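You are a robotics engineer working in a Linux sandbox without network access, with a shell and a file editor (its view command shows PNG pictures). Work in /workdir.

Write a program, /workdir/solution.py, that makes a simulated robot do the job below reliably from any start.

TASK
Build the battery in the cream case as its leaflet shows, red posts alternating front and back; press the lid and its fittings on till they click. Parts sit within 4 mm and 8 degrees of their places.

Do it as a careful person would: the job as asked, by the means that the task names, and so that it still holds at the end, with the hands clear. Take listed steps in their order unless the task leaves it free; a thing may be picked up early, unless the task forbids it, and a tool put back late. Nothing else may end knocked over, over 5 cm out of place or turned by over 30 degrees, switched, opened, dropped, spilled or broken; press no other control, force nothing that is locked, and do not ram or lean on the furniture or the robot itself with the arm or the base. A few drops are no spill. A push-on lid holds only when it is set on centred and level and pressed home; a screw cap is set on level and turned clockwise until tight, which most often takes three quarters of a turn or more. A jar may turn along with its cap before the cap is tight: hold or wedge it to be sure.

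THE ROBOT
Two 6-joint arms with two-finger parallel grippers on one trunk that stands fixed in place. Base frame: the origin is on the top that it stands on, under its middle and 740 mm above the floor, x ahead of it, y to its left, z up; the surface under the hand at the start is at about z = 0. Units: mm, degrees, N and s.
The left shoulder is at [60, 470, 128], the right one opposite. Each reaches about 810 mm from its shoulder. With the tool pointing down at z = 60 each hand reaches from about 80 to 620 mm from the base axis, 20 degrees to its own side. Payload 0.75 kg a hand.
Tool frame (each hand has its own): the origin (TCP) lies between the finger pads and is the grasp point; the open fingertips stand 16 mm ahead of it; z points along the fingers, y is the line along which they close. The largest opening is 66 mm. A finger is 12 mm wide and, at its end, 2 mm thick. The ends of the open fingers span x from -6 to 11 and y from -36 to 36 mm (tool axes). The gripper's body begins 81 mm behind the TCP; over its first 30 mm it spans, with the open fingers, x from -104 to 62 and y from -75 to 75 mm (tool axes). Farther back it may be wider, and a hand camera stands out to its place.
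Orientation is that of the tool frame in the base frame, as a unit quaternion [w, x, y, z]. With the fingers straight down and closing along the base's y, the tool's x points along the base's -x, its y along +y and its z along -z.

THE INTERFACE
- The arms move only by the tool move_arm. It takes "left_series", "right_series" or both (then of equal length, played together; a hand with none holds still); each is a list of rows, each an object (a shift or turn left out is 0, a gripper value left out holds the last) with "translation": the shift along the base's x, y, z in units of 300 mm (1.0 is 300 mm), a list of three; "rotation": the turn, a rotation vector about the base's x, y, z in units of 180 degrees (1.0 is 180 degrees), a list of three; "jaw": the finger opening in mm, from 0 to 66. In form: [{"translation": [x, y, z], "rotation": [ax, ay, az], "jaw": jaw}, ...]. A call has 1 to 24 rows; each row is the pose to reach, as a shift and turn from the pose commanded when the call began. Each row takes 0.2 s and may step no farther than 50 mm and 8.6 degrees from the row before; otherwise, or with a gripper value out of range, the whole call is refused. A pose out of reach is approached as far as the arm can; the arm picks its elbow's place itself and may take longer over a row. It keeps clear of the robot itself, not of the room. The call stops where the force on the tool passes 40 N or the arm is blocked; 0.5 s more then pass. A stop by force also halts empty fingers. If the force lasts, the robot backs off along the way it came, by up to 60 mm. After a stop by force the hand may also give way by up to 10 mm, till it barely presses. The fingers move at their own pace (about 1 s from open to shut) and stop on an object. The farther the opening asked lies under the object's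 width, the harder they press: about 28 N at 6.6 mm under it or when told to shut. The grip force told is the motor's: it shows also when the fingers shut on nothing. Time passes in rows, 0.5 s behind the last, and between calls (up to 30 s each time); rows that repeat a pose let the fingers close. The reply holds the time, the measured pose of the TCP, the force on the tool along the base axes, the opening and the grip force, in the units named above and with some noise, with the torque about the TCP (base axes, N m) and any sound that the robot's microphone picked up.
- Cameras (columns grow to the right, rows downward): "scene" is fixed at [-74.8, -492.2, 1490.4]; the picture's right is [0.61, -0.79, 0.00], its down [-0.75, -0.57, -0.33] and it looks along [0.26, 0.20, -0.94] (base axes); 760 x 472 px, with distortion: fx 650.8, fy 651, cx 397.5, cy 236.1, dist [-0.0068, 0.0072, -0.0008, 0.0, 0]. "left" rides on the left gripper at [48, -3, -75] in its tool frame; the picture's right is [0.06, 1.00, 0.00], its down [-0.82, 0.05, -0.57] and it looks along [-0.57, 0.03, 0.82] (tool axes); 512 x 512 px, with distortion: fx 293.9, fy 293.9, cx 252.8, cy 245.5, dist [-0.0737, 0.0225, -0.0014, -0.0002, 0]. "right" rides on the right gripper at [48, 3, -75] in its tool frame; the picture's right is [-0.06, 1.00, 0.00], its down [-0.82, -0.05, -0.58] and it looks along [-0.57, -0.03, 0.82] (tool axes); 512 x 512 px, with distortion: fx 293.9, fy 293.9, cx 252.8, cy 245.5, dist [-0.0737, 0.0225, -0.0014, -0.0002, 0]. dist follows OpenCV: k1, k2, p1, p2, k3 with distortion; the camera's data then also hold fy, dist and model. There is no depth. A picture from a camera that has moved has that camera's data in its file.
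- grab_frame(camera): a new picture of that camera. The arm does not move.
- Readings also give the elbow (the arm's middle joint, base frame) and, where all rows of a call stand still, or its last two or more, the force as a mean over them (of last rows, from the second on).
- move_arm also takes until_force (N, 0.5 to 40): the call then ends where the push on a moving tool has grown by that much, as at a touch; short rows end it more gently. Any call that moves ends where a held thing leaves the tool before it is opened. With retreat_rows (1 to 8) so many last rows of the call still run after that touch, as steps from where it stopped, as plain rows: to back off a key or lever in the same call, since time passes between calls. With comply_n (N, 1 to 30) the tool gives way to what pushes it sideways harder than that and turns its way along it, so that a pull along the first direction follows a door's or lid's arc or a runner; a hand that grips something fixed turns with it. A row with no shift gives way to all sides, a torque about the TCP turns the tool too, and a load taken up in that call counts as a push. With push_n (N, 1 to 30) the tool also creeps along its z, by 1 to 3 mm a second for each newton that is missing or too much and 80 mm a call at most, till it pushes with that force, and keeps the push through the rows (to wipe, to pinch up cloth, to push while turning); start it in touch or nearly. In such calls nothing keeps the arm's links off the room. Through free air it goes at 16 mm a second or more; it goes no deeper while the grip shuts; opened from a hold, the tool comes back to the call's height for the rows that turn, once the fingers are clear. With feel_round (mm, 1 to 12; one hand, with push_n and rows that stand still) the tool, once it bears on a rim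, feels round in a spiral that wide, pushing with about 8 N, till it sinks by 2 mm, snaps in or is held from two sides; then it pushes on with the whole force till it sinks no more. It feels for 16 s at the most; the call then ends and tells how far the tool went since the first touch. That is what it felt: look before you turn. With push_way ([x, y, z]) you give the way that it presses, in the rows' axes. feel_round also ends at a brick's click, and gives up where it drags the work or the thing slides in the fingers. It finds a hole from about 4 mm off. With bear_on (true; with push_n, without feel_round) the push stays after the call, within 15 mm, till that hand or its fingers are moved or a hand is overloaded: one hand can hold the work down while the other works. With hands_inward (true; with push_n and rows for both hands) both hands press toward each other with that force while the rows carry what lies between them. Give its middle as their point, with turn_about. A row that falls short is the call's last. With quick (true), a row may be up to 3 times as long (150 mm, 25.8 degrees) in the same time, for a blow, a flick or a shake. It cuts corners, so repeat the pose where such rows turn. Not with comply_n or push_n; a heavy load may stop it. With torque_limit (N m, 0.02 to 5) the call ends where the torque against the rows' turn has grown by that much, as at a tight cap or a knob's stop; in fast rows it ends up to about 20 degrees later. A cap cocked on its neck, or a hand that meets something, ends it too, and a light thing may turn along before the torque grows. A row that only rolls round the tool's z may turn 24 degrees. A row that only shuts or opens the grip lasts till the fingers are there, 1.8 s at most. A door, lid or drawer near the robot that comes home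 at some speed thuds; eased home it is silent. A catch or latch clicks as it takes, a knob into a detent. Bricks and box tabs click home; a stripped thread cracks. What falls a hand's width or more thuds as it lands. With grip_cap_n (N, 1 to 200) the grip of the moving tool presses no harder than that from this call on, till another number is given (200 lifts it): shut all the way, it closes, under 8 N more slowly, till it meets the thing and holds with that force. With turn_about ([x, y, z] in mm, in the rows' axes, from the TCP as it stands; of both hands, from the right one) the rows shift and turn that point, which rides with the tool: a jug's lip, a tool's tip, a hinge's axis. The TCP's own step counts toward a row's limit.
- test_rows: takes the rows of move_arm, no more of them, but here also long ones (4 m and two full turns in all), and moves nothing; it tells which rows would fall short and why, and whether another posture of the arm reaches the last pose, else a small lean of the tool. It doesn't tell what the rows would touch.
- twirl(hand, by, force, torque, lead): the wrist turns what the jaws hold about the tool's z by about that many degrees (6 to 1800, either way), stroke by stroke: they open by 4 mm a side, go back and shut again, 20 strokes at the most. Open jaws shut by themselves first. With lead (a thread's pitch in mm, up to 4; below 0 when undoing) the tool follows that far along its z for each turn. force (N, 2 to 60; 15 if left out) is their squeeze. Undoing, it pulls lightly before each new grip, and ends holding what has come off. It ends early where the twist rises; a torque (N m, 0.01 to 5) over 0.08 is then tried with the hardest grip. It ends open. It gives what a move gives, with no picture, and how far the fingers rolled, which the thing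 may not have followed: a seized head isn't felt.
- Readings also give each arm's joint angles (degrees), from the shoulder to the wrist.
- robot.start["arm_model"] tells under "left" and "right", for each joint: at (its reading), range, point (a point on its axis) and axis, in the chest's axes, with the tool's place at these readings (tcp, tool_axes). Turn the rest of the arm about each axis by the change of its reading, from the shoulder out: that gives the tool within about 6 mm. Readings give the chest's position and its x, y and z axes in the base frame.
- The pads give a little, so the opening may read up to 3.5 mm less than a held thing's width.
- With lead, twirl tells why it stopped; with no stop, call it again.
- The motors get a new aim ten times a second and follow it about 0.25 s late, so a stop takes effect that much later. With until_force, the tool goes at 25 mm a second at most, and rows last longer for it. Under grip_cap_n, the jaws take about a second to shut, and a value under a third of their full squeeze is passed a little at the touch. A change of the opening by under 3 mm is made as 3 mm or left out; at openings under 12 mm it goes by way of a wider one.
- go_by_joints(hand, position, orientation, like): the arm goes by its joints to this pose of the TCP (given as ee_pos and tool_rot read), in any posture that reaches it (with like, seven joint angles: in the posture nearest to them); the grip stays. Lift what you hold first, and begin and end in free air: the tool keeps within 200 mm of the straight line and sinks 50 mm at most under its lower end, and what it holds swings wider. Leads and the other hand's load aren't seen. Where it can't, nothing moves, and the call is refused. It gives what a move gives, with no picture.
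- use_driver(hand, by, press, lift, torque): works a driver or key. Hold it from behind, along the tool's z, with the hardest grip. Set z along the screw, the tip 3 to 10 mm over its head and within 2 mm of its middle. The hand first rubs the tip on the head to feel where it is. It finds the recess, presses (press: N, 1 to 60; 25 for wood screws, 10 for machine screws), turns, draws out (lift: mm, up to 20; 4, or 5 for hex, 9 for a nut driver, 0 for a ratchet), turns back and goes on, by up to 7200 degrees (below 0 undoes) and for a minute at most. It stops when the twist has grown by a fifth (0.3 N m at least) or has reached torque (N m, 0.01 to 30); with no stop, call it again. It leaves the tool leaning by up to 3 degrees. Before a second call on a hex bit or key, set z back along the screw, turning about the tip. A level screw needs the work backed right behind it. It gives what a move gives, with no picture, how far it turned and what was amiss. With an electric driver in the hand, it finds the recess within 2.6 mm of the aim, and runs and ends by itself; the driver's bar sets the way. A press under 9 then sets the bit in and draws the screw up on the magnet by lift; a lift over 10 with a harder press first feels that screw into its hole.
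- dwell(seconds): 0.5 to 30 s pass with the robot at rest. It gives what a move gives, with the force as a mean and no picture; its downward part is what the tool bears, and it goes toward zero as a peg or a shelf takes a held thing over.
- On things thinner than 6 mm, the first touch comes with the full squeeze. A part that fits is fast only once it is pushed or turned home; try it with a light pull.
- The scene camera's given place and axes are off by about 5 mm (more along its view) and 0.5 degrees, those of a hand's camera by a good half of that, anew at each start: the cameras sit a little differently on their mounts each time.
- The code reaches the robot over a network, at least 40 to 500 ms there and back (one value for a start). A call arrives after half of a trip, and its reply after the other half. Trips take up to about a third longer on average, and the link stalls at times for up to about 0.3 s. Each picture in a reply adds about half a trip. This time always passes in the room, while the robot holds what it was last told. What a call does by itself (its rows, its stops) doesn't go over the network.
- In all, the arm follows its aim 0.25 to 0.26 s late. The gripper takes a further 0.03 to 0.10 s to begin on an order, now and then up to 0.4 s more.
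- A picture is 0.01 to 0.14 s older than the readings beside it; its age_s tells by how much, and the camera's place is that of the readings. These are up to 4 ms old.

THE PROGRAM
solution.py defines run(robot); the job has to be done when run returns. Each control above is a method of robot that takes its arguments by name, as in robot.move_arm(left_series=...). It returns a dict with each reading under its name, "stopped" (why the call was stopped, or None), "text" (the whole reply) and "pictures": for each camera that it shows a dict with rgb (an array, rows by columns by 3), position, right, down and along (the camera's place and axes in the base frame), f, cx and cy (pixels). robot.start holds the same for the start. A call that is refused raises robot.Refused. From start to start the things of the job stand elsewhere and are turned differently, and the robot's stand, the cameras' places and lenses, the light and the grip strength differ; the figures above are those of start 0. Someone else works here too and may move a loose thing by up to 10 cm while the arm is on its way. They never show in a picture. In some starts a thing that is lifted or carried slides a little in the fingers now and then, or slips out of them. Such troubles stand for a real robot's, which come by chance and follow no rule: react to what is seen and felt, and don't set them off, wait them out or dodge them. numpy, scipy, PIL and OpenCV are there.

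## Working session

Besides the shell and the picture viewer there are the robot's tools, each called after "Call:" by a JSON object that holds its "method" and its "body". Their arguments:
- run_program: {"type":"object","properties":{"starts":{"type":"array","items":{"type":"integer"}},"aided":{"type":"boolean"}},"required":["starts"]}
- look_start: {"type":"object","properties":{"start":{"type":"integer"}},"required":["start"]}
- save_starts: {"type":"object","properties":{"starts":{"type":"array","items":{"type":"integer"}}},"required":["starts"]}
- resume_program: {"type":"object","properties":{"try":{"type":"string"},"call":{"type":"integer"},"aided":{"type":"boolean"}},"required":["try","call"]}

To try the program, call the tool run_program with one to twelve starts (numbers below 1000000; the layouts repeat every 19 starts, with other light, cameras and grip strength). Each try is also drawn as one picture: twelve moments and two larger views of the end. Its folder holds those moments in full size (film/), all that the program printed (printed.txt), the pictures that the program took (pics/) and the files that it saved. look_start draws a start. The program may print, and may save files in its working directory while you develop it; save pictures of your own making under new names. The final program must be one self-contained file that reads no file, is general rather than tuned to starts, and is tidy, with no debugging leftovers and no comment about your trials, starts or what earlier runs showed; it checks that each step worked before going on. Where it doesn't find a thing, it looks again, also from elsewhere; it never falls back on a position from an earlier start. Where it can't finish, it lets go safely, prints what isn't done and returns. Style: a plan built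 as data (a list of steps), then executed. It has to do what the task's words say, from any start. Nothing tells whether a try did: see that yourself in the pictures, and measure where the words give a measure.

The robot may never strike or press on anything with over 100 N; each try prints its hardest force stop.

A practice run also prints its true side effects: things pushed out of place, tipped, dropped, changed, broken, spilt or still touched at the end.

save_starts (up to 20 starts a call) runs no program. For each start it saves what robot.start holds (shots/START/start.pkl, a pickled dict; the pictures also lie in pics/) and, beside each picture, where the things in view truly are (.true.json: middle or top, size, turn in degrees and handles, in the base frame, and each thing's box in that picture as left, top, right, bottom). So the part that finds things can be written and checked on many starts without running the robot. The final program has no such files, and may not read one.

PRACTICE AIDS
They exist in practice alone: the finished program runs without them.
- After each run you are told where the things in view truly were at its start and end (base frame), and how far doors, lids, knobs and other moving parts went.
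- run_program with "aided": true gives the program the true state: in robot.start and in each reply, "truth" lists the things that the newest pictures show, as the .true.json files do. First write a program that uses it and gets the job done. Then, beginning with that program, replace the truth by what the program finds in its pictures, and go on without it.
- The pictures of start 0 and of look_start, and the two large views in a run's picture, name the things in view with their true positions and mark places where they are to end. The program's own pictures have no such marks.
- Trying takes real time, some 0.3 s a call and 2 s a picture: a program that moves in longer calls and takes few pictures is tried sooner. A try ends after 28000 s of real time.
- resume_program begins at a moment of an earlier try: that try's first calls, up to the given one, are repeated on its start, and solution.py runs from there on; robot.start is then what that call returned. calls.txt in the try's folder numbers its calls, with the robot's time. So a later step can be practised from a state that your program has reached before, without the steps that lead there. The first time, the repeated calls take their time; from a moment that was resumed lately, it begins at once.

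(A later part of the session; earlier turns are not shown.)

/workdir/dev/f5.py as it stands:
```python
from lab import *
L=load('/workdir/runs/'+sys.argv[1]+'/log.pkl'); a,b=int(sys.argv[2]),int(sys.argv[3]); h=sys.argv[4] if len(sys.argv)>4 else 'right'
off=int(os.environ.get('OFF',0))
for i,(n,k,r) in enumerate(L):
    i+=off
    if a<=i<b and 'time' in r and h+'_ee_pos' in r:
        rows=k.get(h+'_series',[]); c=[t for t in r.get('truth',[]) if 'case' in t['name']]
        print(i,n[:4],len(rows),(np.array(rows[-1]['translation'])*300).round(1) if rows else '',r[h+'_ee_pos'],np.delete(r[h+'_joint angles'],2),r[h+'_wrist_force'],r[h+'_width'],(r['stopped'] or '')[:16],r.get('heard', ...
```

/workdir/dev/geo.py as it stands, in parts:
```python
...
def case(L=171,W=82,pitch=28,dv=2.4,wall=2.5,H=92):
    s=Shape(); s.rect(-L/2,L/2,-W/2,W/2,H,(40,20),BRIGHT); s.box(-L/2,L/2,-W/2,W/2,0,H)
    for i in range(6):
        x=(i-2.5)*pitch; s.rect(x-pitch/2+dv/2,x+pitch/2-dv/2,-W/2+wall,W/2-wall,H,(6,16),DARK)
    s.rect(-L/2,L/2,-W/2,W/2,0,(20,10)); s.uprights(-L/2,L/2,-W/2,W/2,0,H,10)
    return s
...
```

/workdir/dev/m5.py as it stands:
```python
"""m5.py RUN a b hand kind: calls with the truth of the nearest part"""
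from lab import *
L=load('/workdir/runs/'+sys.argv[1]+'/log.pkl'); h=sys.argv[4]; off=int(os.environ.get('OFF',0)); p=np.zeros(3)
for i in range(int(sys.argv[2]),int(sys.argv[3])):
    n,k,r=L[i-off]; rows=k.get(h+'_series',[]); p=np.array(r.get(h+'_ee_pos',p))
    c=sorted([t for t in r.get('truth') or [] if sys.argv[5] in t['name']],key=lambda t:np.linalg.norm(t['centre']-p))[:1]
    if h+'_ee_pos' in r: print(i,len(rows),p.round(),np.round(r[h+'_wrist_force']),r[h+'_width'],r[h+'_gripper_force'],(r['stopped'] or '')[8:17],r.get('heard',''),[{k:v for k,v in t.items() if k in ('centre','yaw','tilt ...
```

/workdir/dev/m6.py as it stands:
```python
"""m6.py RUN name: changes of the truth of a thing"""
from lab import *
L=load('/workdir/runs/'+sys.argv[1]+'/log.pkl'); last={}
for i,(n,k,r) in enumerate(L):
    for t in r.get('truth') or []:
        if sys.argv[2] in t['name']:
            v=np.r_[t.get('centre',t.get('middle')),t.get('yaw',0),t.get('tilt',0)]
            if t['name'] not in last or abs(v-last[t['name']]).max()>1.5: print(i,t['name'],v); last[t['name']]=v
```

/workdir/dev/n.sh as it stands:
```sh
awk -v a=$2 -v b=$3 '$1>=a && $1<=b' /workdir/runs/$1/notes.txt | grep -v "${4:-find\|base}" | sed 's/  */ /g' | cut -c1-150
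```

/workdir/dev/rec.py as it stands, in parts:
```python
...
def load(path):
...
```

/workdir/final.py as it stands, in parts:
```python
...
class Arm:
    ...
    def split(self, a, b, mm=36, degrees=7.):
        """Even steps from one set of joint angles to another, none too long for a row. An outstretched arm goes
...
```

```bash
cd /workdir/dev; cat parts/p4* parts/p5*; cat wrap.py
```

```text
# ---------------------------------------------------------------- the battery's parts
# Each frame has its origin under the part's middle. The case's x runs from + to -; its label faces -y.

CELL_X = (np.arange(6) - 2.5) * 28
POST_Y = 22


def case_shape():
    shape = Shape()
    shape.box(-85.3, 85.3, -40.8, 40.8, 0, 92)
    shape.frame(-85.3, 85.3, -40.8, 40.8, 92, 4, BRIGHT)
    shape.frame(-85.3, 85.3, -40.8, 40.8, 0, 8)
    for x in (-85.3, 85.3):
        for y in (-40.8, 40.8):
            shape.line((x, y, 0), (x, y, 92), (x, y, 0), 8)
    for x in CELL_X:
        shape.frame(x - 12.55, x + 12.55, -38.1, 38.1, 92, 4.5, -BRIGHT)
    return shape


def pack_shape():
    """The red post is at -y."""
    shape = Shape()
    shape.box(-11.5, 11.5, -36, 36, 0, 70)
    shape.box(-10.1, 10.1, -37, 37, 0, 73)
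    shape.frame(-11.5, 11.5, -36, 36, 0, 3.5)
    for side in (-1, 1):
        for x in (-11.5, 11.5):
            shape.line((x, 36 * side, 0), (x, 36 * side, 70), (x, 36 * side, 0), 6)
        y = side * POST_Y
        shape.box(-11, 11, y - 6, y + 6, 70, 78)
        shape.box(-11.5, 11.5, y - 7, y + 7, 77.8, 82.8)
        shape.frame(-11.5, 11.5, y - 7, y + 7, 82.8, 2.7)
        if side < 0:
            shape.frame(-11.5, 11.5, y - 7, y + 7, 77.8, 2.7, RED)
        shape.cylinder(0, y, 6.8, 82.8, 87.8)
        shape.ring(0, y, 87.8, 6.8, 14)
        shape.cylinder(0, y, 4, 87.8, 102.5, 14)
    return shape


def link_shape():
    shape = Shape()
    shape.box(-23, 23, -8.5, 8.5, 0, 10, 2.5)
    for x in (-14, 14):
        shape.ring(x, 0, 10, 5, 22)
    return shape


def pillar_shape():
    shape = Shape()
    shape.cylinder(0, 0, 7.7, 0, 19, 24, top=False, foot=True)
    shape.cylinder(0, 0, 7.4, 19, 38, 24)
    shape.cylinder(0, 0, 5.7, 38, 40)
    shape.ring(0, 0, 40, 5.7, 14)
    shape.ring(0, 0, 0, 5, 18, -BRIGHT)
    return shape


def lid_shape():
    """The red ring is at -x; both rings are at -y."""
    shape = Shape(BLUE)
    shape.box(-89, 89, -44.5, 44.5, 0, 26.9, 5)
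    shape.box(-84, 84, -4, 22, 26.9, 39, 5, foot=False)
    shape.cylinder(14, -26, 9, 26.9, 37, 18)
    shape.ring(14, -26, 37, 5.5, 16, -BRIGHT)
    for x in CELL_X:
        shape.ring(x, 9, 39, 5.8, 16, -BRIGHT)
    shape.ring(-70, -POST_Y, 27.2, 13.4, 24, RED)
    shape.ring(-70, -POST_Y, 27.2, 9.6, 20, -RED)
    shape.ring(70, -POST_Y, 27.2, 13.4, 24, -BLUE)
    return shape


def eye_shape():
    shape = Shape((-.55, .58, -.6))
    shape.cylinder(0, 0, 4.7, 0, 8, 14, top=False, foot=True)
    shape.cylinder(0, 0, 8.3, 8, 17, 30, foot=True)
    return shape


def strip_shape():
    shape = Shape((.4, .25, -.88), 1.3)
    shape.box(-39, 39, -9, 9, 8, 20, 2.5)
    for x in (-28, 0, 28):
        shape.cylinder(x, 0, 5, 0, 8, 16, top=False, foot=True)
    return shape


def cap_shape(tint, radius):
    shape = Shape(tint, .8)
    shape.cylinder(0, 0, radius, 0, 23, 36, foot=True)
    shape.ring(0, 0, 0, 8.6, 28)
    return shape


# ---------------------------------------------------------------- grips and the room they need

UPRIGHT = np.eye(4)
PADS, TIPS = np.array([2.7, 0, 11]), np.array([2.7, 0, 16])


class Grip:
    """A way to hold a part: the turns of the hand, the place of the pads' middle, the fingertips' lowest height,
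    the width held and how much wider the fingers open for it. The hand may lean along the part, roll across
    it and slide along it. All this is given for the part as it rests."""

    def __init__(self, yaws, pads, tips, width, extra, lean=40, rolls=(0,), slides=(0,), rest=UPRIGHT):
        self.width, self.opening, self.holds = width, min(width + extra, 66), []
        for lean, roll, slide, yaw in itertools.product(range(-lean, lean + 1, 10), rolls, slides, yaws):
            R = pointing(yaw, lean) @ rx(np.radians(roll))
            reach = (pads[2] - tips - abs(R[2, :2]) @ (5.75, self.opening / 2 + 2)) / -R[2, 2]
            if reach > 2:
                cost = (lean / 20) ** 2 + abs(roll) / 7 + abs(slide) / 15
                self.holds.append((inv(rest) @ pose(R, np.add(pads, (slide, 0, 0)) - R @ (2.7, 0, 16 - reach)), cost))


class Kind:
    """A sort of part: its shape and colours, the turns that leave it alike, how it is held, a red mark that
    tells its ends apart, the poses other than standing in which it may come to rest (a small part is stood up by
    way of the first), and the moves that leave it looking much alike."""

    def __init__(self, shape, colours, turns, grips, spare_grips=(), load=0., mark=None, falls=(), twins=()):
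        self.shape, self.colours, self.turns, self.mark, self.load = shape, colours, turns, mark, load
        self.grips, self.spare_grips, self.falls, self.twins = list(grips), list(spare_grips), list(falls), list(twins)
        self.points = shape.edge_points(np.array([0, 0, 1e3]))[::4, :3]
        self.middle = np.array([0, 0, self.points[:, 2].max() / 2])
        self.span = np.linalg.norm(self.points, axis=1).max()
        self.round, self.small = len(turns) > 2, self.span < 50


def lying(axis, degrees, height, middle):
    """A part turned over, with a point of its upright axis at a height above the table."""
    R = axis(np.radians(degrees))
    return pose(R, (0, 0, height) - R @ (0, 0, middle))


def round_kind(shape, colours, width, height, pads, tips):
    turns, side, flip = range(0, 360, 30), lying(ry, 90, width / 2, height / 2), lying(rx, 180, height, 0)
    spare = [*(Grip(turns, (0, 0, z), z - 7, width, 9, 50) for z in {pads, min(pads, 16)}),
             Grip((0, 180), (pads - height / 2, 0, width / 2), 1.8, width, 13, 50, slides=(0, .4 * height - .8 * pads), rest=side)]
    return Kind(shape, colours, turns, [Grip(turns, (0, 0, pads), tips, width, 13)], spare, falls=[side, flip], twins=[flip])


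def towing_grip(sides, yaws, leans, width, extra):
    """A grip from the side round a pack's posts, or round one of them."""
    grip = Grip((), (), 0, width, extra)
    for side, yaw, lean, way in itertools.product(sides, yaws, leans, (-1, 1)):
        R, z = pointing(yaw, way * lean), 97 if side else np.interp(lean, (75, 120), (87, 99))
        grip.holds.append((pose(R, (0, side * POST_Y, z) - R @ PADS), abs(side) + abs(R[1, 2]) + ((lean - 80) / 30) ** 2))
    return grip


TOWING = [towing_grip((0,), (0, 180), range(45, 121, 15), 58, 8), towing_grip((-1, 1), range(0, 360, 20), (55, 75, 92), 8, 16)]
METAL = ('lead', 'dark')
ON_EDGE = lying(rx, 90, 8.5, 5)
STRIP_FALLS = [lying(ry, 90, 39, 10), lying(rx, 90, 9, 10), lying(rx, -90, 9, 10), lying(rx, 180, 10, 10)]
KINDS = {
    'case': Kind(case_shape(), METAL + ('cream', 'blue', 'red'), (0,), [], twins=[place(x) for x in (-28, 28, -56, 56)]),
    'lid': Kind(lid_shape(), ('blue', 'dark', 'red'), (0,), [Grip((0, 180), (-4, 9, 34.5), 29.5, 26, 12, 20)],
                load=.4, mark=(-70, -POST_Y - 11.5, 27)),
    'pack': Kind(pack_shape(), METAL + ('red', 'cream'), (0,), [Grip((0, 180), (0, 0, 85), 79.5, 58, 8, 20)],
                 [Grip((0, 180), (0, 0, 60), 49, 23, 22, 50, slides=(-24, 0, 24), rest=place(yaw=90)), Grip((0, 180), (0, 0, 85), 78, 58, 8)],
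                 load=1., mark=(0, -POST_Y, 81),
                 falls=[lying(axis, side * tilt, height, 52) for side in (-1, 1)
                        for axis, tilt, height in ((ry, 90, 13), (ry, 79, 24), (ry, 58, 38), (ry, 30, 51), (rx, 90, 37))]),
    'strip': Kind(strip_shape(), ('yellow',), (0, 180), [Grip((0, 180), (0, 0, 16.3), 11.5, 18, 13)],
                  [Grip((0, 180), (0, 0, 15), 9, 18, 9, slides=(-25, 0, 25)),
                   Grip((0, 180), (0, 0, 14), 2.5, 21, 9, 20, (-28, 28), (-25, 0, 25)),
                   *(Grip((0, 180), (-28, 0, 9), 2, width, 13, 50, rest=rest) for width, rest in zip((20, 20, 18), STRIP_FALLS[1:]))],
                  falls=STRIP_FALLS),
    'link': Kind(link_shape(), METAL, (0, 180), [Grip((0, 180), (0, 0, 7), 2.5, 17, 13)],
                 [Grip((90, 270), (0, 0, 7), 2.5, 46, 11), Grip((0, 180), (0, 0, 7.5), 2.5, 17, 8, slides=(-14, 0, 14)),
                  Grip((0, 180), (0, 0, 9), 2, 18, 8, 20, (-14, 14), (-14, 0, 14)), Grip((0, 180), (0, 0, 10), 5, 10, 13, 20, rest=ON_EDGE),
                  Grip((90, 270), (0, -3.5, 8.5), 2.3, 46, 11, 50, rest=ON_EDGE)],
                 falls=[ON_EDGE], twins=[ON_EDGE]),
    'pillar': round_kind(pillar_shape(), METAL, 15, 40, 29, 21),
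    'eye': round_kind(eye_shape(), ('green',), 16.6, 20, 13, 9),
    'red cap': round_kind(cap_shape((.35, -.67, -.65), 11.8), ('red',), 24, 23, 16, 9),
    'black cap': round_kind(cap_shape(-BRIGHT, 12), METAL, 24, 23, 16, 9),
}

# The gripper's rail, motor, cameras and wrist as boxes in the tool's frame.
HAND_BODY = [((-18, -75, -100), (20, 75, -70)), ((-35, -40, -105), (35, 40, -90)), ((42, -9, -95), (62, 9, -73)),
             ((-112, -25, -140), (-60, 25, -93)), ((-40, -30, -215), (25, 30, -105))]


@functools.lru_cache(64)
def hand_points(width):
    """Points on the gripper, each with the room it is to keep."""
    points = []
    for z in (16, 11, 6, 0, -8, -17, -27, -38, -50, -62):
        x0, x1, y0, y1 = (np.interp(-z, -np.array(FINGER)[:, 0], column) for column in np.array(FINGER)[:, 1:].T)
        points += [(x, side * (width / 2 + y), z, np.interp(-z, (-16, 20), (1, 3)))
                   for side in (-1, 1) for x in np.linspace(x0, x1, 3 if z > -20 else 4) for y in (y0, y1)]
    for low, high in HAND_BODY:
        axes = [np.linspace(a, b, int((b - a) / 22) + 2) for a, b in zip(low, high)]
        grid = np.stack(np.meshgrid(*axes), -1).reshape(-1, 3)
        points += [(*p, 7) for p in grid[((grid == low) | (grid == high)).any(1)]]
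    return np.array(points)


OPEN_HAND = hand_points(66)
RAIL = np.array([(x, y, z) for x in (-18, 20) for y in range(-75, 76, 15) for z in (-100, -70)])


def from_trunk(T):
    """How far the fingers and their rail keep from where the robot surely would not let them go, round its
    shoulders and its mast and from 32 mm above the table on. Up to 24 mm from there it may refuse too."""
    fingers = [(2.7, y, 16 - max(32 - apply(T, TIPS)[2], 0)) for y in (-18, 18)]
    points = apply(T, np.vstack([RAIL, fingers]))[:, :2]
    return min(np.hypot(*(points - (x, y)).T).min() - radius for x, y, radius in ((60, -470, 103), (60, 470, 103), (0, 0, 62)))


def room(points, T, obstacles):
    """What is left at each point, moved by T, of the room it is to keep; 20 mm count as plenty."""
    world = apply(T, points[:, :3])
    low, high = world.min(0) - 30, world.max(0) + 30
    left = np.full(len(points), 20.)
    for shape, where, span in obstacles:
        if (where[:3, 3] > low - span).all() and (where[:3, 3] < high + span).all():
            near = np.linalg.norm(world - where[:3, 3], axis=1) < span + 30
            if near.any():
                left[near] = np.minimum(left[near], shape.distance(apply(inv(where), world[near])) - points[near, 3])
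    return left


def strain(arm, T):
    """0 for an easy posture, growing toward the ends of the joints' ranges, and infinite beyond them."""
    q = arm.model.joints(T)
    spare = np.degrees(np.minimum(q - LOWEST, HIGHEST - q))
    if spare.min() < 0 or arm.elbow_room(q) < 5 or apart(arm.model.tool(q), T)[0] > 1:
        return np.inf
    return ((1 - spare / (10, 10, 25, 10, 15, 12)).clip(0) ** 2).sum() * 3


def tipped(T, tilt=0., lift=14.):
    """The pose of a fallen pack once it has been tipped up over its lower edge to that tilt, and lifted."""
    side = np.sign(T[2, 0])
    R, edge = rz(np.arctan2(-T[0, 1], T[1, 1])) @ ry(-side * np.radians(tilt)), (-11.5 * side, 0, 0)
    return pose(R, apply(T, edge) - R @ edge + (0, 0, lift - 36 * abs(T[2, 1])))


def backed(T, gap):
    """The pose drawn back from what it grips: as nearly straight up as the fingers' faces and the trunk allow."""
    up = (0, 0, 1) - T[2, 1] * T[:3, 1]
    way = max((way / way[2] for way in (up, up - T[:3, 2], up - 4 * T[:3, 2]) if way is up or way[2] > .5 * np.linalg.norm(way)),
              key=lambda way: min(from_trunk(shifted(T, *35 * way)), 24))
    return shifted(T, *gap * way)
"""dev wrapper: records, checkpoints"""
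import lab,pickle,time,traceback,os,numpy as np
from lab import Rec,note,tw
def instrument():
    S={}
    import signal
    def boom(*a): raise Exception('cpu guard')
    try: signal.signal(signal.SIGPROF,boom); signal.setitimer(signal.ITIMER_PROF,1200)
    except Exception as e: note('no timer',e)
    look=lab.Arm.look; vf=open('views.pkl','wb')
    def look2(self,margin=4):
        v=look(self,margin); F=S.get('F')
        parts=[(p.kind,p.T,p.lost,p.on is not None,p is F.held) for p in F.bench.parts] if F else []
        if F and F.held: parts=[(k,F.plan.arm.tool@F.in_hand if h else T,l,o,h) for k,T,l,o,h in parts]
        pickle.dump((Rec.now.n,self.hand,v.T,self.model.eye,self.width,margin,parts),vf); vf.flush(); return v
    lab.Arm.look=look2
    init=lab.Fitter.__init__
    def init2(self,b): init(self,b); S['F']=self
    lab.Fitter.__init__=init2
    co=lab.Fitter.carry_out
    def co2(self,step,*a,**k):
        i=lab.PLAN.index(step); S['F']=self
        pickle.dump((Rec.now.n,self),open('ck%02d.pkl'%i,'wb'))
        note('STEP',i,step.name,'cpu %.0f'%time.process_time()); return co(self,step,*a,**k)
    lab.Fitter.carry_out=co2
    return S
def run(robot):
    rb=Rec(robot); S=instrument()
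    try: lab.run(rb)
    except Exception: note(traceback.format_exc()); print(traceback.format_exc()[-600:])
    note('END cpu %.0f'%time.process_time())
    if 'F' in S: pickle.dump((rb.n,S['F']),open('ckend.pkl','wb'))
    robot.grab_frame(camera='scene')
def resume(robot,run,i,last=99):
    rb=Rec(robot); S=instrument(); n,F=pickle.load(open('/workdir/runs/%s/ck%02d.pkl'%(run,i),'rb')); rb.n=n; S['F']=F
    F.bench.left.robot=F.bench.right.robot=rb
    F.bench.__dict__.setdefault("strays",[])
    try:
        for step in lab.PLAN[i:last+1]: F.carry_out(step)
    except Exception: note(traceback.format_exc()); print(traceback.format_exc()[-600:])
    note('END cpu %.0f'%time.process_time()); pickle.dump((rb.n,F),open('ckend.pkl','wb')); robot.grab_frame(camera='scene')
def drops(robot,kinds=('link','pillar','eye','strip','red cap','black cap','lid')):
    """lets go of each kind once, on purpose, to practise the recovery"""
    todo=list(kinds); rng=np.random.default_rng(int(abs(robot.start['right_ee_pos'][0])*10))
    rise=lab.Hands.rise; pick=lab.Hands.pick; S={'on':False}
    def pick2(self,part,plan):
        S['on']=part.kind in todo and lab.tilt_of(part.T)<10 and len(part.tried)==0
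        try: return pick(self,part,plan)
        finally: S['on']=False
    def rise2(self,arm,straight=35):
        if S['on'] and self.held:
            S['on']=False; todo.remove(self.held.kind); h=rng.uniform(45,130); note('DROP',self.held.kind,round(h))
            up=lab.shifted(arm.tool,z=35); arm.follow(arm.straight(arm.tool,up,15)+arm.straight(up,self.raised(arm,up,up[2,3]+h-35)))
            w=arm.width; arm.follow(arm.straight(arm.tool,self.raised(arm,lab.shifted(arm.tool,*rng.uniform(-25,25,2)),arm.tool[2,3]+70),20),66); arm.jaws(0); self.check_held()
        return rise(self,arm,straight)
    co=lab.Fitter.carry_out
    def co2(self,step):
        try: return co(self,step)
        except lab.Trouble as e:
            note('TROUBLE GAVE UP',step.name,e)
            if step.kind in ('pack','lid'): raise
            if self.held: self.put_back()
            P=self.bench.loose(step.kind); self.bench.parts.remove(max(P,key=lambda p:(p.lost,len(p.tried))))
    lab.Hands.pick=pick2; lab.Hands.rise=rise2; lab.Fitter.carry_out=co2; Rec.calls=3000; Rec.wall=6000
    run(robot)
def probe(robot,run,i,fn):
    rb=Rec(robot); S=instrument(); n,F=pickle.load(open('/workdir/runs/%s/ck%02d.pkl'%(run,i),'rb')); rb.n=n; S['F']=F
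    F.bench.left.robot=F.bench.right.robot=rb
    try: fn(F)
    except Exception: note(traceback.format_exc()); print(traceback.format_exc()[-600:])
    note('END'); robot.grab_frame(camera='scene')
```

```bash
cd /workdir/dev; cat k2.py k4.py k6.py m3.py crop.py | cut -c1-260; python3 - <<'E'
import glob,re,numpy as np
R=[]
for f in sorted(glob.glob('/workdir/runs/0[34]*/notes.txt')):
    if int(f.split('/')[3][:3])<37: continue
    for l in open(f):
        m=re.match(r'\s*(\d+)\s+\d+\s+base ([\d.]+) (\d+) \[(.*)\]',l)
        if m:
            t=np.array(m.group(4).split(),float); s=float(m.group(2)); c=int(m.group(3))
            if s>.45 and c>25: R.append((max(np.hypot(t[0],t[1]+k*np.radians(t[5])*85) for k in (-1,1)),f.split('/')[3],int(m.group(1)),s,c,t))
R.sort(key=lambda r:-r[0]); print(len(R))
for r in R[:22]: print(round(r[0],1),*r[1:])
E
```

```text
from lab import *
import lab
def ck(run,i):
    n,F=pickle.load(open('/workdir/runs/%s/ck%02d.pkl'%(run,i),'rb')); lab.Arm.allows=lambda s,p:True; return n,F
if __name__=='__main__':
    i=int(sys.argv[2]); n,F=ck(sys.argv[1],i)
    for p in F.bench.loose(PLAN[i].kind):
        print(n,p.lost,tw(p.T))
        for pl in (F.plan_for_seat,F.plan_relay,F.plan_push):
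            t=time.time(); r=pl(p,PLAN[i]); print('  ',pl.__name__,r and [np.r_[a[:3,3],tilt_of(a),from_trunk(a)] if isinstance(a,np.ndarray) else (a.arm.hand,round(a.cost,1)) for a in getattr(r,'args',[0,r])[1:]],round(time.time()-t,1))
from lab import *
import lab
lab.Arm.allows=lambda s,p:True
def end(run): return pickle.load(open('/workdir/runs/%s/ckend.pkl'%run,'rb'))[1]
def why(F,arm,T,w,part):
    q=arm.model.joints(T); H=hand_points(w); obs=F.bench.obstacles(part); names=['table','wall','leaf']+[p.kind for p in F.bench.known(part)]
    r=[room(H,T,[o]) for o in obs]; i=int(np.argmin([x.min() for x in r]))
    return np.degrees(q).round(),'strain %.1f %.1f'%(strain(arm,T),strain(arm,shifted(T,z=35))),names[i],r[i].min().round(1),H[r[i].argmin(),:3].round(),'trunk %.0f'%from_trunk(T)
if __name__=='__main__':
    F=end('025_start15'); p=F.bench.loose('pack')[0]; arm=F.bench.left; print(tw(p.T)); k=KINDS['pack']
    G=F.grips(arm,p,k.grips+k.spare_grips); print(len(G))
    for pl in G:
        T=p.T@pl.hold; top,up,lo=F.way_in(arm,T,F.travel_height('pack',inv(pl.hold)))
        print(pl.grip.width,tilt_of(T).round(),*why(F,arm,T,pl.grip.opening,p),F.can_go(arm,T,pl.grip.opening,'pack',inv(pl.hold),F.bench.obstacles(p)),top[:3,3].round(),strain(arm,top),len(F.landings(arm,p,inv(pl.hold),68)))
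    print([(q.kind,q.T[:2,3].round()) for q in F.bench.known(p) if np.linalg.norm(q.T[:3,3]-p.T[:3,3])<200])
    F=end('025_start11'); p=F.bench.loose('pack')[0]; print(tw(p.T),apply(p.T,(0,0,98)))
    for arm in (F.bench.right,F.bench.left):
        for hold,c in k.grips[0].holds[4:6]:
            U=tipped_up(p.T)@hold; print(arm.hand,'U',*why(F,arm,U,68,p))
            for lean in (0,-30,30):
                R=U[:3,:3]@ry(np.radians(lean)); print('   ',lean,*why(F,arm,pose(R,apply(p.T,(0,0,98.5))-R@PADS),68,p))
    F=end('025_start6'); p=F.bench.loose('link')[0]; r=F.plan_push(p,PLAN[10]); print(tw(p.T),tw(F.bench.fixtures[1][1]),r and [(a[:3,3],from_trunk(a)) for a in r.args[1:]])
    print([ (i,r['text'][-60:]) for i,(n,k,r) in enumerate(load('/workdir/runs/025_start6/log.pkl')) if n=='test_rows' and i>570][:4])
from k4 import *
def show(r): return r and [r.args[0].kind]+[np.r_[a[:3,3],tilt_of(a),from_trunk(a)].round() if isinstance(a,np.ndarray) else (a.arm.hand,round(a.cost,1),a.grip.width) for a in r.args[1:]]
if __name__=='__main__':
  F=end('025_start6'); p=F.bench.loose('link')[0]; lab.Arm.allows=lambda s,path:from_trunk(s.model.tool(path[-1]))>14
  for pl in (F.plan_push,F.plan_clearing):
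    t=time.time(); r=pl(p,PLAN[10]); print(time.time()-t, show(r))
  q=[q for q in F.bench.known(p) if np.linalg.norm(q.T[:3,3]-p.T[:3,3])<130][0]; print([(round(x.cost,1),round(from_trunk(q.T@x.hold))) for x in F.takings(q)[:8]]); q.lost=True; print(show(F.plan_push(p,PLAN[10])))
  F=end('025_start11'); p=F.bench.loose('pack')[0]; t=time.time(); print(show(F.plan_push(p,PLAN[5])),time.time()-t)
from m1 import *
for run in sys.argv[1:]:
    F,vs,K=survey(run); rows=[]; lab.note=lambda *a:rows.append(a); t=time.time(); F.take_stock(vs,True)
    diff=[(p.kind,tw(p.T).round().tolist()) for p in F.bench.known()[1:] if min([np.linalg.norm(p.middle-apply(U,KINDS[k].middle))+abs(tilt_of(p.T)-tilt_of(U))/2 for k,U in K if k==p.kind]+[99])>4]
    print(run,round(time.time()-t),len(rows),[p.kind for p in F.bench.parts if p.lost],'DIFF',diff,sorted((round(float(r[3]+.35*r[2]),2),r[1]) for r in rows if .66<r[3]+.35*r[2]<.84),flush=True)
"""crop.py RUN kind calls: crops round the held/nearest part of a kind, plain above and drawn below"""
from show import *
V=views(sys.argv[1]); kind=sys.argv[2]; k=float(os.environ.get('K',2)); R=int(os.environ.get('R',75)); A=[];B=[]
for c in map(int,sys.argv[3:]):
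    n=min(V,key=lambda n:abs(n-c)); v=V[n]
    P=[(not held,np.linalg.norm(T[:3,3]-apply(v.T@inv(v.eye),(0,0,30))),T) for kd,T,lost,on,held in v.parts if kd==kind and T is not None]; T=min(P,key=lambda p:p[:2])[2]
    u=v.pixels(apply(T,KINDS[kind].middle)).clip(R,511-R).astype(int); sl=np.s_[int((u[1]-R)*k):int((u[1]+R)*k),int((u[0]-R)*k):int((u[0]+R)*k)]
    im=np.ascontiguousarray(draw(v,[(KINDS[kind].shape,T)],k,crop=False)[sl]); cv2.putText(im,str(n),(5,20),0,.6,(255,255,0),2); B.append(im)
    A.append(cv2.resize(np.array(v.rgb),None,fx=k,fy=k,interpolation=cv2.INTER_CUBIC)[sl])
save(vcat([hcat(A),hcat(B)]) if os.environ.get('BOTH') else hcat(B))
5736
23.9 043_start78 170 0.67 204 [-6.02 11.   -0.05 -0.02  0.    8.2 ]
20.6 043_start71 394 0.89 133 [ 2.600e-01  1.132e+01  3.300e-01 -1.000e-02 -1.000e-02  6.260e+00]
12.5 043_start78 283 0.64 142 [12.31 -0.56  0.03  0.    0.02  1.2 ]
9.2 043_start78 270 0.88 177 [-7.54 -3.59 -0.09  0.   -0.01  1.08]
6.8 043_start78 457 0.79 355 [ 2.12  6.24 -0.32 -0.03  0.1  -0.18]
6.1 043_start78 620 0.81 182 [ 2.24  5.08 -0.21 -0.02  0.03  0.43]
5.1 043_start78 492 0.91 265 [-2.36 -4.51 -0.2   0.   -0.01 -0.01]
3.9 043_start76 253 0.82 194 [ 3.83  0.65  0.11  0.01 -0.16 -0.17]
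3.5 043_start66 1310 0.75 122 [-0.95 -2.36  0.33  0.03  0.01  0.67]
3.2 037_start46 166 0.92 162 [-2.38  1.84 -0.05 -0.04 -0.09 -0.22]
3.1 037_start38 278 0.91 369 [ 0.72 -1.72 -0.08  0.03 -0.02 -0.89]
3.0 043_start67 160 0.93 164 [-2.95  0.72 -0.04  0.01 -0.01 -0.03]
2.7 040_start48 160 0.91 164 [-1.55  1.65 -0.07 -0.04 -0.05 -0.35]
2.5 040_start50 161 0.91 166 [-1.3   1.77 -0.08 -0.04 -0.06 -0.24]
2.4 040_start43 640 0.89 127 [-1.73  1.57  0.77 -0.03  0.04 -0.11]
2.3 040_start43 882 0.64 150 [ 2.22 -0.36  0.53  0.04 -0.02  0.21]
2.3 043_start76 599 0.88 144 [-0.34 -1.94 -0.16  0.03 -0.02 -0.2 ]
2.2 040_start43 772 0.84 313 [ 1.79 -1.11  0.54 -0.01 -0.06 -0.12]
2.2 042_start73 159 0.9 166 [-1.74  1.22 -0.08 -0.03 -0.06 -0.08]
2.1 037_start38 417 0.91 234 [-0.44 -1.37  0.13  0.03 -0.02  0.46]
2.1 043_start76 183 0.91 358 [-0.04 -1.51  0.79  0.03 -0.02 -0.39]
2.1 042_start57 277 0.92 365 [ 0.17 -1.39  0.15  0.02 -0.   -0.45]
```

```bash
cd /workdir/dev; python3 m6.py 043_start71 case; ./n.sh 043_start71 170 400 "find\|held\|see \|landing\|base" | head -50; cat m1.py
```

```text
0 empty battery case [257. -99.  46. -93.   0.]
382 empty battery case [ 267. -100.   46.  -86.    0.]
1258 empty battery case [268. -98.  46. -86.   0.]
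 171 264 confirm pack 0.7 338 0.71 173 [-0.28 0.08 0.15 0.01 0.12 -0.02]
 178 271 confirm pack 0.71 170 0.71 170 [-0.16 -0.2 0.32 -0.03 -0.01 -0.07]
 183 283 TROUBLE pack in cell 3 the pack slipped out of the fingers
 184 284 anchor jump [ 0.53 0.46 1.93 0.36 -0.02 -0.02] 283.9
 352 493 relay pack [440.92 3.39 -0.19 -0.06 0.23 -87.63] left 58 150 [168. -24. 0. -0. -0. -90.]
 356 530 confirm pack 0.71 133 0.71 133 [ 0.12 0.12 -0.72 0.16 -0.08 0.2 ]
 358 532 confirm pack 0.7 281 0.69 148 [ 0.26 -0.02 -0.28 -0.07 -0.07 -0.12]
 367 541 confirm pack 0.67 161 0.67 161 [-0.06 0.2 0.31 0.09 0.18 -0.24]
 379 555 confirm pack 0.7 134 0.69 134 [-0.65 0.48 0.16 -0.11 -0.09 0.1 ]
 379 555 direct [167.25 -24.01 0.96 0.07 0.03 -90.2 ] 0.0 180
 383 563 confirm pack 0.64 176 0.64 176 [-0.39 -0.01 -1.07 -0.02 -0.09 -0.14]
 385 565 confirm pack 0.64 349 0.66 172 [ 0.09 -0.26 -0.27 -0.06 -0.09 -0.06]
 389 568 confirm pack 0.65 162 0.65 162 [-0.05 -0.17 0.55 0.06 0.19 0. ]
"""replays the first survey of runs; lists candidates with joint and per-view scores"""
from show import *
import lab
def survey(run):
    n,F=pickle.load(open('../runs/%s/ck00.pkl'%run,'rb')); V=views(run)
    last=[int(l.split()[0]) for l in open('../runs/%s/notes.txt'%run) if ' label ' in l][0]
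    vs=[v for n,v in V.items() if 4<n<=last]
    for v in vs:
        m=(F.bench.left if v.hand=='left' else F.bench.right).model
        v.q=backward(v.hand,camera_pose(v.picture)@inv(m.mount)); v.T=m.tool(v.q)@m.eye
    K=[(p.kind,p.T) for p in F.bench.parts[1:] if p.T is not None]
    for p in F.bench.parts[1:]: p.T,p.lost=None,True
    return F,vs,K
if __name__=='__main__':
    fit0=lab.Bench.fit; out=[]
    for run in sys.argv[1:]:
        F,vs,K=survey(run); K.append(('red cap',place(462.7,41.5))); rows=[]; S={}
        def fit(self,part,T,views,mm,good=.5):
            f=fit0(self,part,T,views,mm,good); o=self.neighbours(f.T,views,part)
            g=[refine([v],part.shape,f.T,spread(1.5,.01),o,widths=(2,1.5,1)) for v in views]
            S[round(f.score,2),f.count]=(sum(x.score*x.count for x in g)/max(sum(x.count for x in g),1),f.T); return f
        def note(*a):
            if a[0]=='   find':
                _,kind,merit,score,count,_=a; own,T=S[score,count]; m=KINDS[kind].middle
                d=min([np.linalg.norm(apply(T,m)-apply(U,m))+abs(tilt_of(T)-tilt_of(U))/2 for k,U in K if k==kind]+[99])
                rows.append((run[-2:],kind,merit,score,round(own,2),count,round(tilt_of(T)),round(d),F.bench.is_taken(kind,T)))
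        lab.Bench.fit=fit; lab.note=note; t=time.time(); F.take_stock(vs,True); print(run,round(time.time()-t),len(rows),[p.kind for p in F.bench.parts if p.lost]); out+=rows
    pickle.dump(out,open('/tmp/m1_%s.pkl'%sys.argv[1],'wb'))
```

```bash
cd /workdir/dev; python3 m5.py 043_start71 180 186 right pack;  python3 f5.py 043_start71 378 395;python3 f5.py 043_start71 378 383 left; ./n.sh 043_start71 184 200 "zzz" | head -40;  python3 show.py 043_start71 188 192 196 383 385 394
```

```text
180 7 [164.  50. 239.] [ 1.  4. -9.] 57.8 33.1   [{'centre': [166.0, 54.0, 190.0], 'yaw': 95.0, 'tilt': 0}]
182 21 [227. -69. 237.] [-2. -5. -3.] 0.0 25.3 in row 21  [{'centre': [234.0, -85.0, 144.0], 'yaw': -4.0, 'tilt': 0}]
183 6 [227. -69. 237.] [-2. -5. -4.] 0.0 25.0   [{'centre': [234.0, -85.0, 144.0], 'yaw': -4.0, 'tilt': 0}]
184 0 [227. -69. 235.] [0. 1. 4.] 0.0 25.7   [{'centre': [234.0, -85.0, 144.0], 'yaw': -4.0, 'tilt': 0}]
185 15 [ 350. -121.  229.] [7. 8. 4.] 66.1 0.1   [{'centre': [234.0, -85.0, 144.0], 'yaw': -4.0, 'tilt': 0}]
378 move 0  [326.4, -391.8, 266.8] [ 13.7 -15.1  98.8   3.7  96.4   2. ] [-0.1, 0.0, -3.0] 66.1   
380 move 0  [326.4, -391.8, 266.8] [ 13.7 -15.1  98.8   3.7  96.4   2. ] [0.1, -0.5, -3.3] 66.1   
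381 move 15 [-169.8  375.8  -88.9] [154.8, -20.4, 180.7] [ 76.8  19.9  71.9   3.1  87.9 -10. ] [-2.2, -9.1, -2.9] 66.1   
384 move 2 [  1.9   0.3 -48.8] [158.2, -16.3, 136.5] [76.5 21.5 77.9  3.2 79.8 -9.9] [-0.5, 0.6, 3.2] 66.1   
386 move 2 [ -0.7  -0.5 -19.9] [158.2, -16.9, 115.9] [76.5 22.5 80.4  3.2 76.8 -9.8] [0.1, 2.3, 3.9] 66.1   
387 move 2 [ -0.4   0.3 -19.2] [158.3, -16.0, 98.3] [76.5 23.6 82.2  3.2 73.9 -9.8] [0.1, 1.3, 4.3] 66.1   
388 move 1 [-0.5 -1.5 -0.2] [157.9, -17.6, 95.9] [76.5 23.7 82.5  3.2 74.  -9.8] [-1.4, -1.6, 0.2] 66.1   
390 move 2 [0. 0. 0.] [157.9, -17.6, 95.9] [76.5 23.7 82.5  3.2 74.1 -9.8] [-0.7, -3.4, 1.9] 57.8   
391 move 9 [ -0.2   0.3 146.2] [157.5, -17.9, 233.6] [76.3 21.8 58.9  3.5 99.4 -9.9] [-3.3, -11.8, -10.5] 57.8   
393 move 5 [ 96.4 -68.3  12.4] [256.3, -81.2, 239.3] [ 61.9  15.4  67.4   3.   97.  -21. ] [7.0, 13.2, 0.1] 57.8   
378 move 5 [-3.5  3.6 98.6] [157.2, -20.9, 188.6] [ 75.6   8.8  92.   10.7  49.3 -17.4] [-0.4, -0.9, -3.4] 66.1   
380 move 16 [122.5 428.1  98.1] [282.6, 405.6, 300.7] [ 14.4 -22.9  98.9   2.  103.3  -4.9] [5.7, -0.6, 3.9] 66.1   
381 move 0  [282.1, 405.7, 300.6] [ 14.4 -23.   99.    2.  103.3  -4.9] [6.8, -0.7, 3.3] 66.1   
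 184 284 anchor jump [ 0.53 0.46 1.93 0.36 -0.02 -0.02] 283.9
 198 297 find pack 0.57 0.43 173 [301.59 211.97 -5.84 0.08 -0.02 105.68]
 198 297 find pack 0.69 0.63 213 [295.07 203.68 2.78 -0.01 0.08 -90.54]
 198 297 find pack 0.58 0.33 382 [278.92 233.63 -2.69 -0.04 -0.04 -8.75]
 198 297 find pack 0.53 0.31 540 [324.36 270.51 -2.97 -3.25 -6.59 -28.72]
 198 297 find pack 0.48 0.33 546 [328.61 258.02 8.41 -1.28 -8.7 -17.48]
 198 297 find pack 0.48 0.34 387 [ 315.64 231.7 -1.79 -0.05 0.01 -168.76]
 198 297 find pack 0.69 0.64 221 [294.5 201.87 3.89 0. 0.06 -89.97]
 198 297 find pack 0.4 0.42 175 [310.75 218.3 -4.73 7.33 -3.67 -96.61]
 198 297 find pack 0.38 0.34 427 [279.43 198.93 -6.55 0.06 -0.04 99.68]
 198 297 find pack 0.41 0.38 194 [307.15 224.03 -12.23 -0.02 0.01 -73.75]
 198 297 find pack 0.48 0.32 413 [315.71 242.45 -10.93 0.03 -0.03 -21.09]
 198 297 find pack 0.54 0.36 223 [295.4 218.93 -7.13 1.18 -0.12 110.68]
 198 297 find pack 0.44 0.28 140 [297.95 221.21 -11.27 0. -0. 100.83]
 198 297 find pack 0.48 0.32 392 [ 315.58 231.28 -1.66 -0.04 -0.01 -168.77]
 198 297 find pack 0.38 0.31 377 [271.36 -6.24 -3.81 0.03 0.03 88.74]
 198 297 find pack 0.55 0.38 438 [275.71 228.72 1.83 0.37 6.92 -35.77]
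 198 297 find pack 0.57 0.31 451 [300.32 213.43 5.88 -25.25 25. 99.49]
 198 297 find pack 0.58 0.0 20 [302.06 242.99 5.55 26. 22.18 -96.19]
 198 297 find pack 0.57 0.46 126 [323.84 200.72 33.6 -91.37 6.33 -6.05]
 198 297 find pack 0.56 0.27 559 [355.87 257.47 0.18 -4.14 -23.98 -10.22]
 198 297 find pack 0.54 0.22 208 [ 355.66 240.66 9.26 -115.47 26.22 115.24]
 198 297 find pack 0.54 0.43 349 [295.41 201.24 9.99 -43.16 48.77 74.8 ]
 198 297 find pack 0.51 0.27 480 [328.01 213.89 2.49 -32.76 24.79 130.23]
 198 297 find pack 0.5 0.29 149 [330.65 -6.4 36.66 -71.66 -69.09 70.78]
 198 297 find pack 0.47 0.41 193 [334.25 273.88 36.91 6.11 114.31 118.12]
 198 297 find pack 0.46 0.26 209 [ 356.22 248.73 9.71 79.85 16.64 -146.26]
 198 297 find pack 0.46 0.11 50 [118.69 190.46 15.02 -82.21 -61.62 -77.54]
 198 297 find pack 0.47 0.11 49 [300.03 209.19 13.55 -74.88 -65.12 -75.81]
 198 297 find pack 0.45 0.08 46 [137.71 200.42 7.68 -88.26 55.48 90.09]
 198 297 find pack 0.45 0.31 418 [316.75 195.02 -0.27 -70.35 17.35 123.27]
 198 297 find pack 0.45 0.42 201 [314.99 214.28 18.43 -97.91 53.49 88.08]
```

View /tmp/a.png

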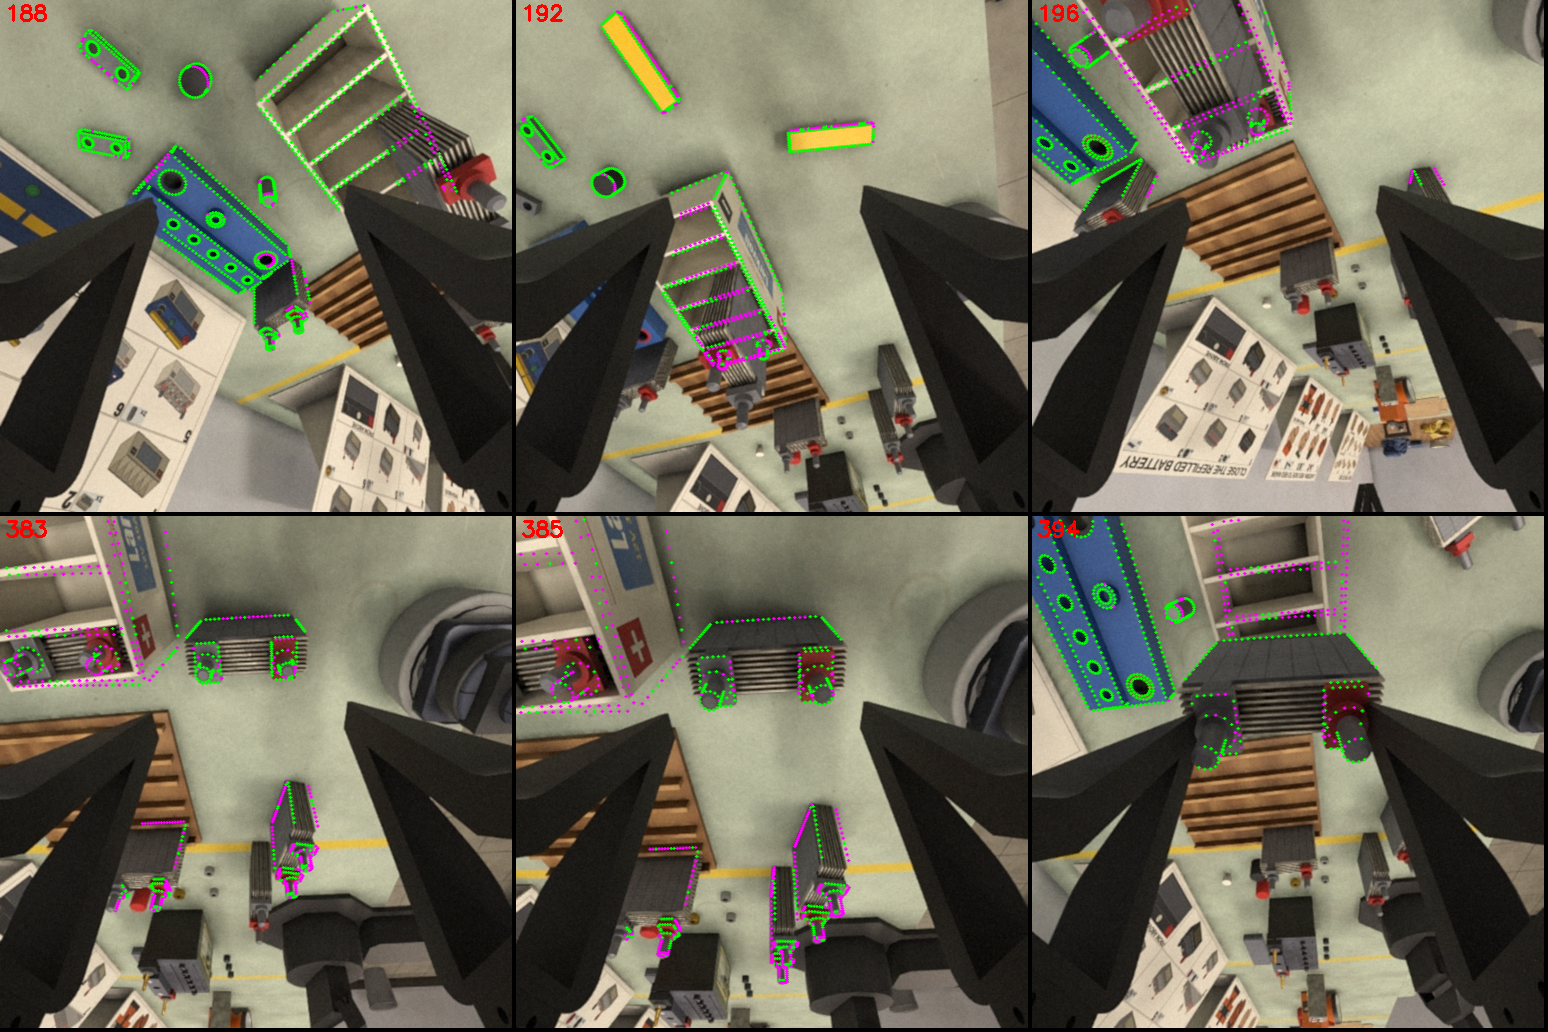

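```bash
cd /workdir/dev; cat > m7.py <<'E'
from rec import load
import glob,sys,numpy as np
tot=0
for r in sorted(glob.glob('/workdir/runs/0*')):
    if int(r.split('/')[-1][:3])<int(sys.argv[1]): continue
    try: L=load(r+'/log.pkl')
    except Exception: continue
    if len(L)<600: continue
    tot+=1; case=None
    for i,(n,k,x) in enumerate(L):
        for t in x.get('truth') or []:
            if 'empty battery case' in t['name']: case=t
        if 'left the tool' in (x.get('stopped') or '') and case:
            h='left' if 'left_series' in k else 'right'; p=np.array(x[h+'_ee_pos']); w=[y[h+'_width'] for _,_,y in L[i-4:i] if h+'_width' in y][-1]
            a=np.radians(case['yaw']); d=p-case['centre']; d=np.array([d[0]*np.cos(a)+d[1]*np.sin(a),-d[0]*np.sin(a)+d[1]*np.cos(a)])
            out=np.linalg.norm((abs(d)-(85,41)).clip(0))
            print(r.split('/')[-1],i,'w',round(w),'z',round(p[2]),'from case',round(out),'<<<<' if out<25 else '')
print(tot)
E
python3 m7.py 20 | awk '{print}' | column -c 200
```

```text
bash: column: command not found
```

```bash
cd /workdir/dev; sed -n '/^def colour_labels/,/def candidates/p' parts/p6a*
```

```text
def colour_labels(view, mat):
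    """The index in COLOURS of each pixel; one more than the last where the fingers are."""
    values = chroma(view) - np.float32([*mat, 0])
    shades = [(index, shade) for index, name in enumerate(COLOURS) for shade in SHADES[name]]
    nearest = np.argmin([(values[..., 0] - g) ** 2 + (values[..., 1] - b) ** 2 for _, (g, b) in shades], 0)
    labels = np.uint8([index for index, _ in shades])[nearest]
    light = values[..., 2]
    usual = np.percentile(light[view.masked == 0], 65)
    labels[(light < usual - 1.25) & np.isin(labels, [COLOURS.index(name) for name in ('mat', 'cream', 'lead')])] = COLOURS.index('dark')
    labels[view.masked > 0] = len(COLOURS)
    return labels


class Chart:
    """For each cell of the space over the bench, how many pictures show which colour along a ray through it.
    A cell within a part shows that part's colour from everywhere; one through which the mat is seen is empty."""

    CELL, LAYER = 2., 6.

    def __init__(self, views, mats, x0=-40, x1=640, y0=-760, y1=420):
        self.views, self.origin = views, np.array([x0, y0, self.LAYER / 2])
        blocks = level_grid(x0 + 1.5 * self.CELL, x1, y0 + 1.5 * self.CELL, y1, 0, 4 * self.CELL)
        self.votes = np.zeros((19, 4 * blocks.shape[0], 4 * blocks.shape[1], len(COLOURS)), np.uint8)
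        self.floor = level_grid(x0, x0 + self.CELL * self.votes.shape[2], y0, y0 + self.CELL * self.votes.shape[1], 0, self.CELL)
        one_hot = np.eye(len(COLOURS) + 1, len(COLOURS), dtype=np.uint8)
        for view in views:
            if view.labels is None:
                view.labels = colour_labels(view, mats[view.hand])
            near = np.linalg.norm(blocks - view.T[:3, 3], axis=2) < 540
            left, top, wide, high = cv2.boundingRect(near.astype(np.uint8))
            window = blocks[top:top + high, left:left + wide]
            for layer, votes in enumerate(self.votes if wide else ()):
                pixels = view.pixels(window + (0, 0, (layer + .5) * self.LAYER)).clip(-500, 1000).astype(np.float32)
                seen = cv2.remap(view.labels, cv2.resize(pixels, None, fx=4, fy=4), None, cv2.INTER_NEAREST, borderValue=len(COLOURS))
                votes[4 * top:4 * (top + high), 4 * left:4 * (left + wide)] += one_hot.take(seen, 0)

    def count(self, colours, layers=slice(None)):
        return sum(self.votes[layers, ..., COLOURS.index(name)] for name in colours)

    def share(self, colours):
        """How surely each cell is filled with one of these colours, from 0 to 1."""
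        pro, ground, total = (self.count(names).astype(np.float32) for names in (colours, ('mat', 'wood'), COLOURS))
        return pro / (.7 * pro + 1.2 * ground + .3 * total + .4)

    def cells(self, x, y, z):
        return tuple(np.round((value - origin) / step).astype(int).clip(0, size - 1) for value, origin, step, size
                     in zip((z, y, x), self.origin[::-1], (self.LAYER, self.CELL, self.CELL), self.votes.shape))

    def covered(self, things, margin, height=10):
        """The floor's cells over which, at a height, these things lie within a margin."""
        mask = np.zeros(self.floor.shape[:2], bool)
        for shape, T, span in things:
            near = np.linalg.norm(self.floor - T[:3, 3], axis=2) < span + margin
            mask[near] |= shape.distance(apply(inv(T), self.floor[near] + (0, 0, height))) < margin
        return mask

    def strays(self, free):
        """Small things of any colour that stand on the free floor, as obstacles."""
        found = []
        for share, layer in itertools.product(map(self.share, (METAL, ['red'], ['cream'], ['yellow'])), (2, 4)):
            radius = cv2.distanceTransform(cv2.medianBlur(np.uint8((share[layer] > .8) & free), 3), cv2.DIST_L2, 5) * self.CELL
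            while radius.max() > 7:
                cell, shape = np.unravel_index(radius.argmax(), radius.shape), Shape()
                shape.cylinder(0, 0, radius[cell] - 2.5, 0, (layer + 1) * self.LAYER)
                found.append((shape, pose(p=self.floor[cell]), radius[cell] + 30))
                radius[np.linalg.norm(self.floor - self.floor[cell], axis=2) < radius[cell]] = 0
        return found

    def candidates(self, kind, rests, free):
```

```bash
cd /workdir/dev; python3 m7.py 20 | sed 's/_start/_/; s/from case/d/' | paste - - - - 
```

```text
027_11 406 w 52 z 128 d 360 	027_13 380 w 16 z 114 d 135 	027_15 305 w 51 z 127 d 367 	027_17 171 w 58 z 217 d 217 
027_17 486 w 16 z 86 d 52 	027_18 320 w 23 z 137 d 280 	028_1 517 w 52 z 126 d 211 	028_11 431 w 52 z 119 d 361 
028_11 482 w 50 z 100 d 405 	028_11 518 w 50 z 116 d 403 	028_15 388 w 50 z 104 d 121 	028_15 490 w 51 z 122 d 138 
028_15 525 w 50 z 107 d 115 	028_15 561 w 52 z 128 d 122 	030_22 455 w 16 z 146 d 122 	030_22 487 w 16 z 108 d 62 
036_20 136 w 58 z 222 d 131 	036_36 349 w 58 z 214 d 320 	036_53 138 w 58 z 214 d 164 	036_53 714 w 14 z 220 d 0 <<<<
037_38 322 w 58 z 180 d 106 	037_39 690 w 25 z 127 d 82 	037_40 227 w 58 z 161 d 236 	037_40 673 w 14 z 100 d 103 
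037_41 500 w 16 z 103 d 166 	037_41 573 w 16 z 88 d 217 	037_42 241 w 58 z 182 d 204 	037_55 171 w 58 z 188 d 216 
040_43 528 w 16 z 133 d 117 	040_63 422 w 58 z 111 d 154 	040_63 691 w 14 z 111 d 258 	042_75 205 w 58 z 234 d 279 
042_91 562 w 16 z 157 d 128 	042_91 786 w 14 z 112 d 61 	043_64 177 w 58 z 211 d 97 	043_64 344 w 58 z 190 d 75 
043_64 413 w 23 z 186 d 245 	043_64 477 w 58 z 152 d 86 	043_67 174 w 58 z 193 d 71 	043_67 426 w 58 z 199 d 291 
043_69 204 w 58 z 170 d 74 	043_69 332 w 58 z 193 d 191 	043_71 182 w 58 z 237 d 0 <<<<	043_71 803 w 16 z 167 d 120 
043_71 838 w 16 z 85 d 253 	043_71 895 w 45 z 119 d 144 	043_76 195 w 23 z 148 d 226 	043_76 1973 w 22 z 194 d 164 
043_78 166 w 58 z 236 d 17 <<<<	79		
```

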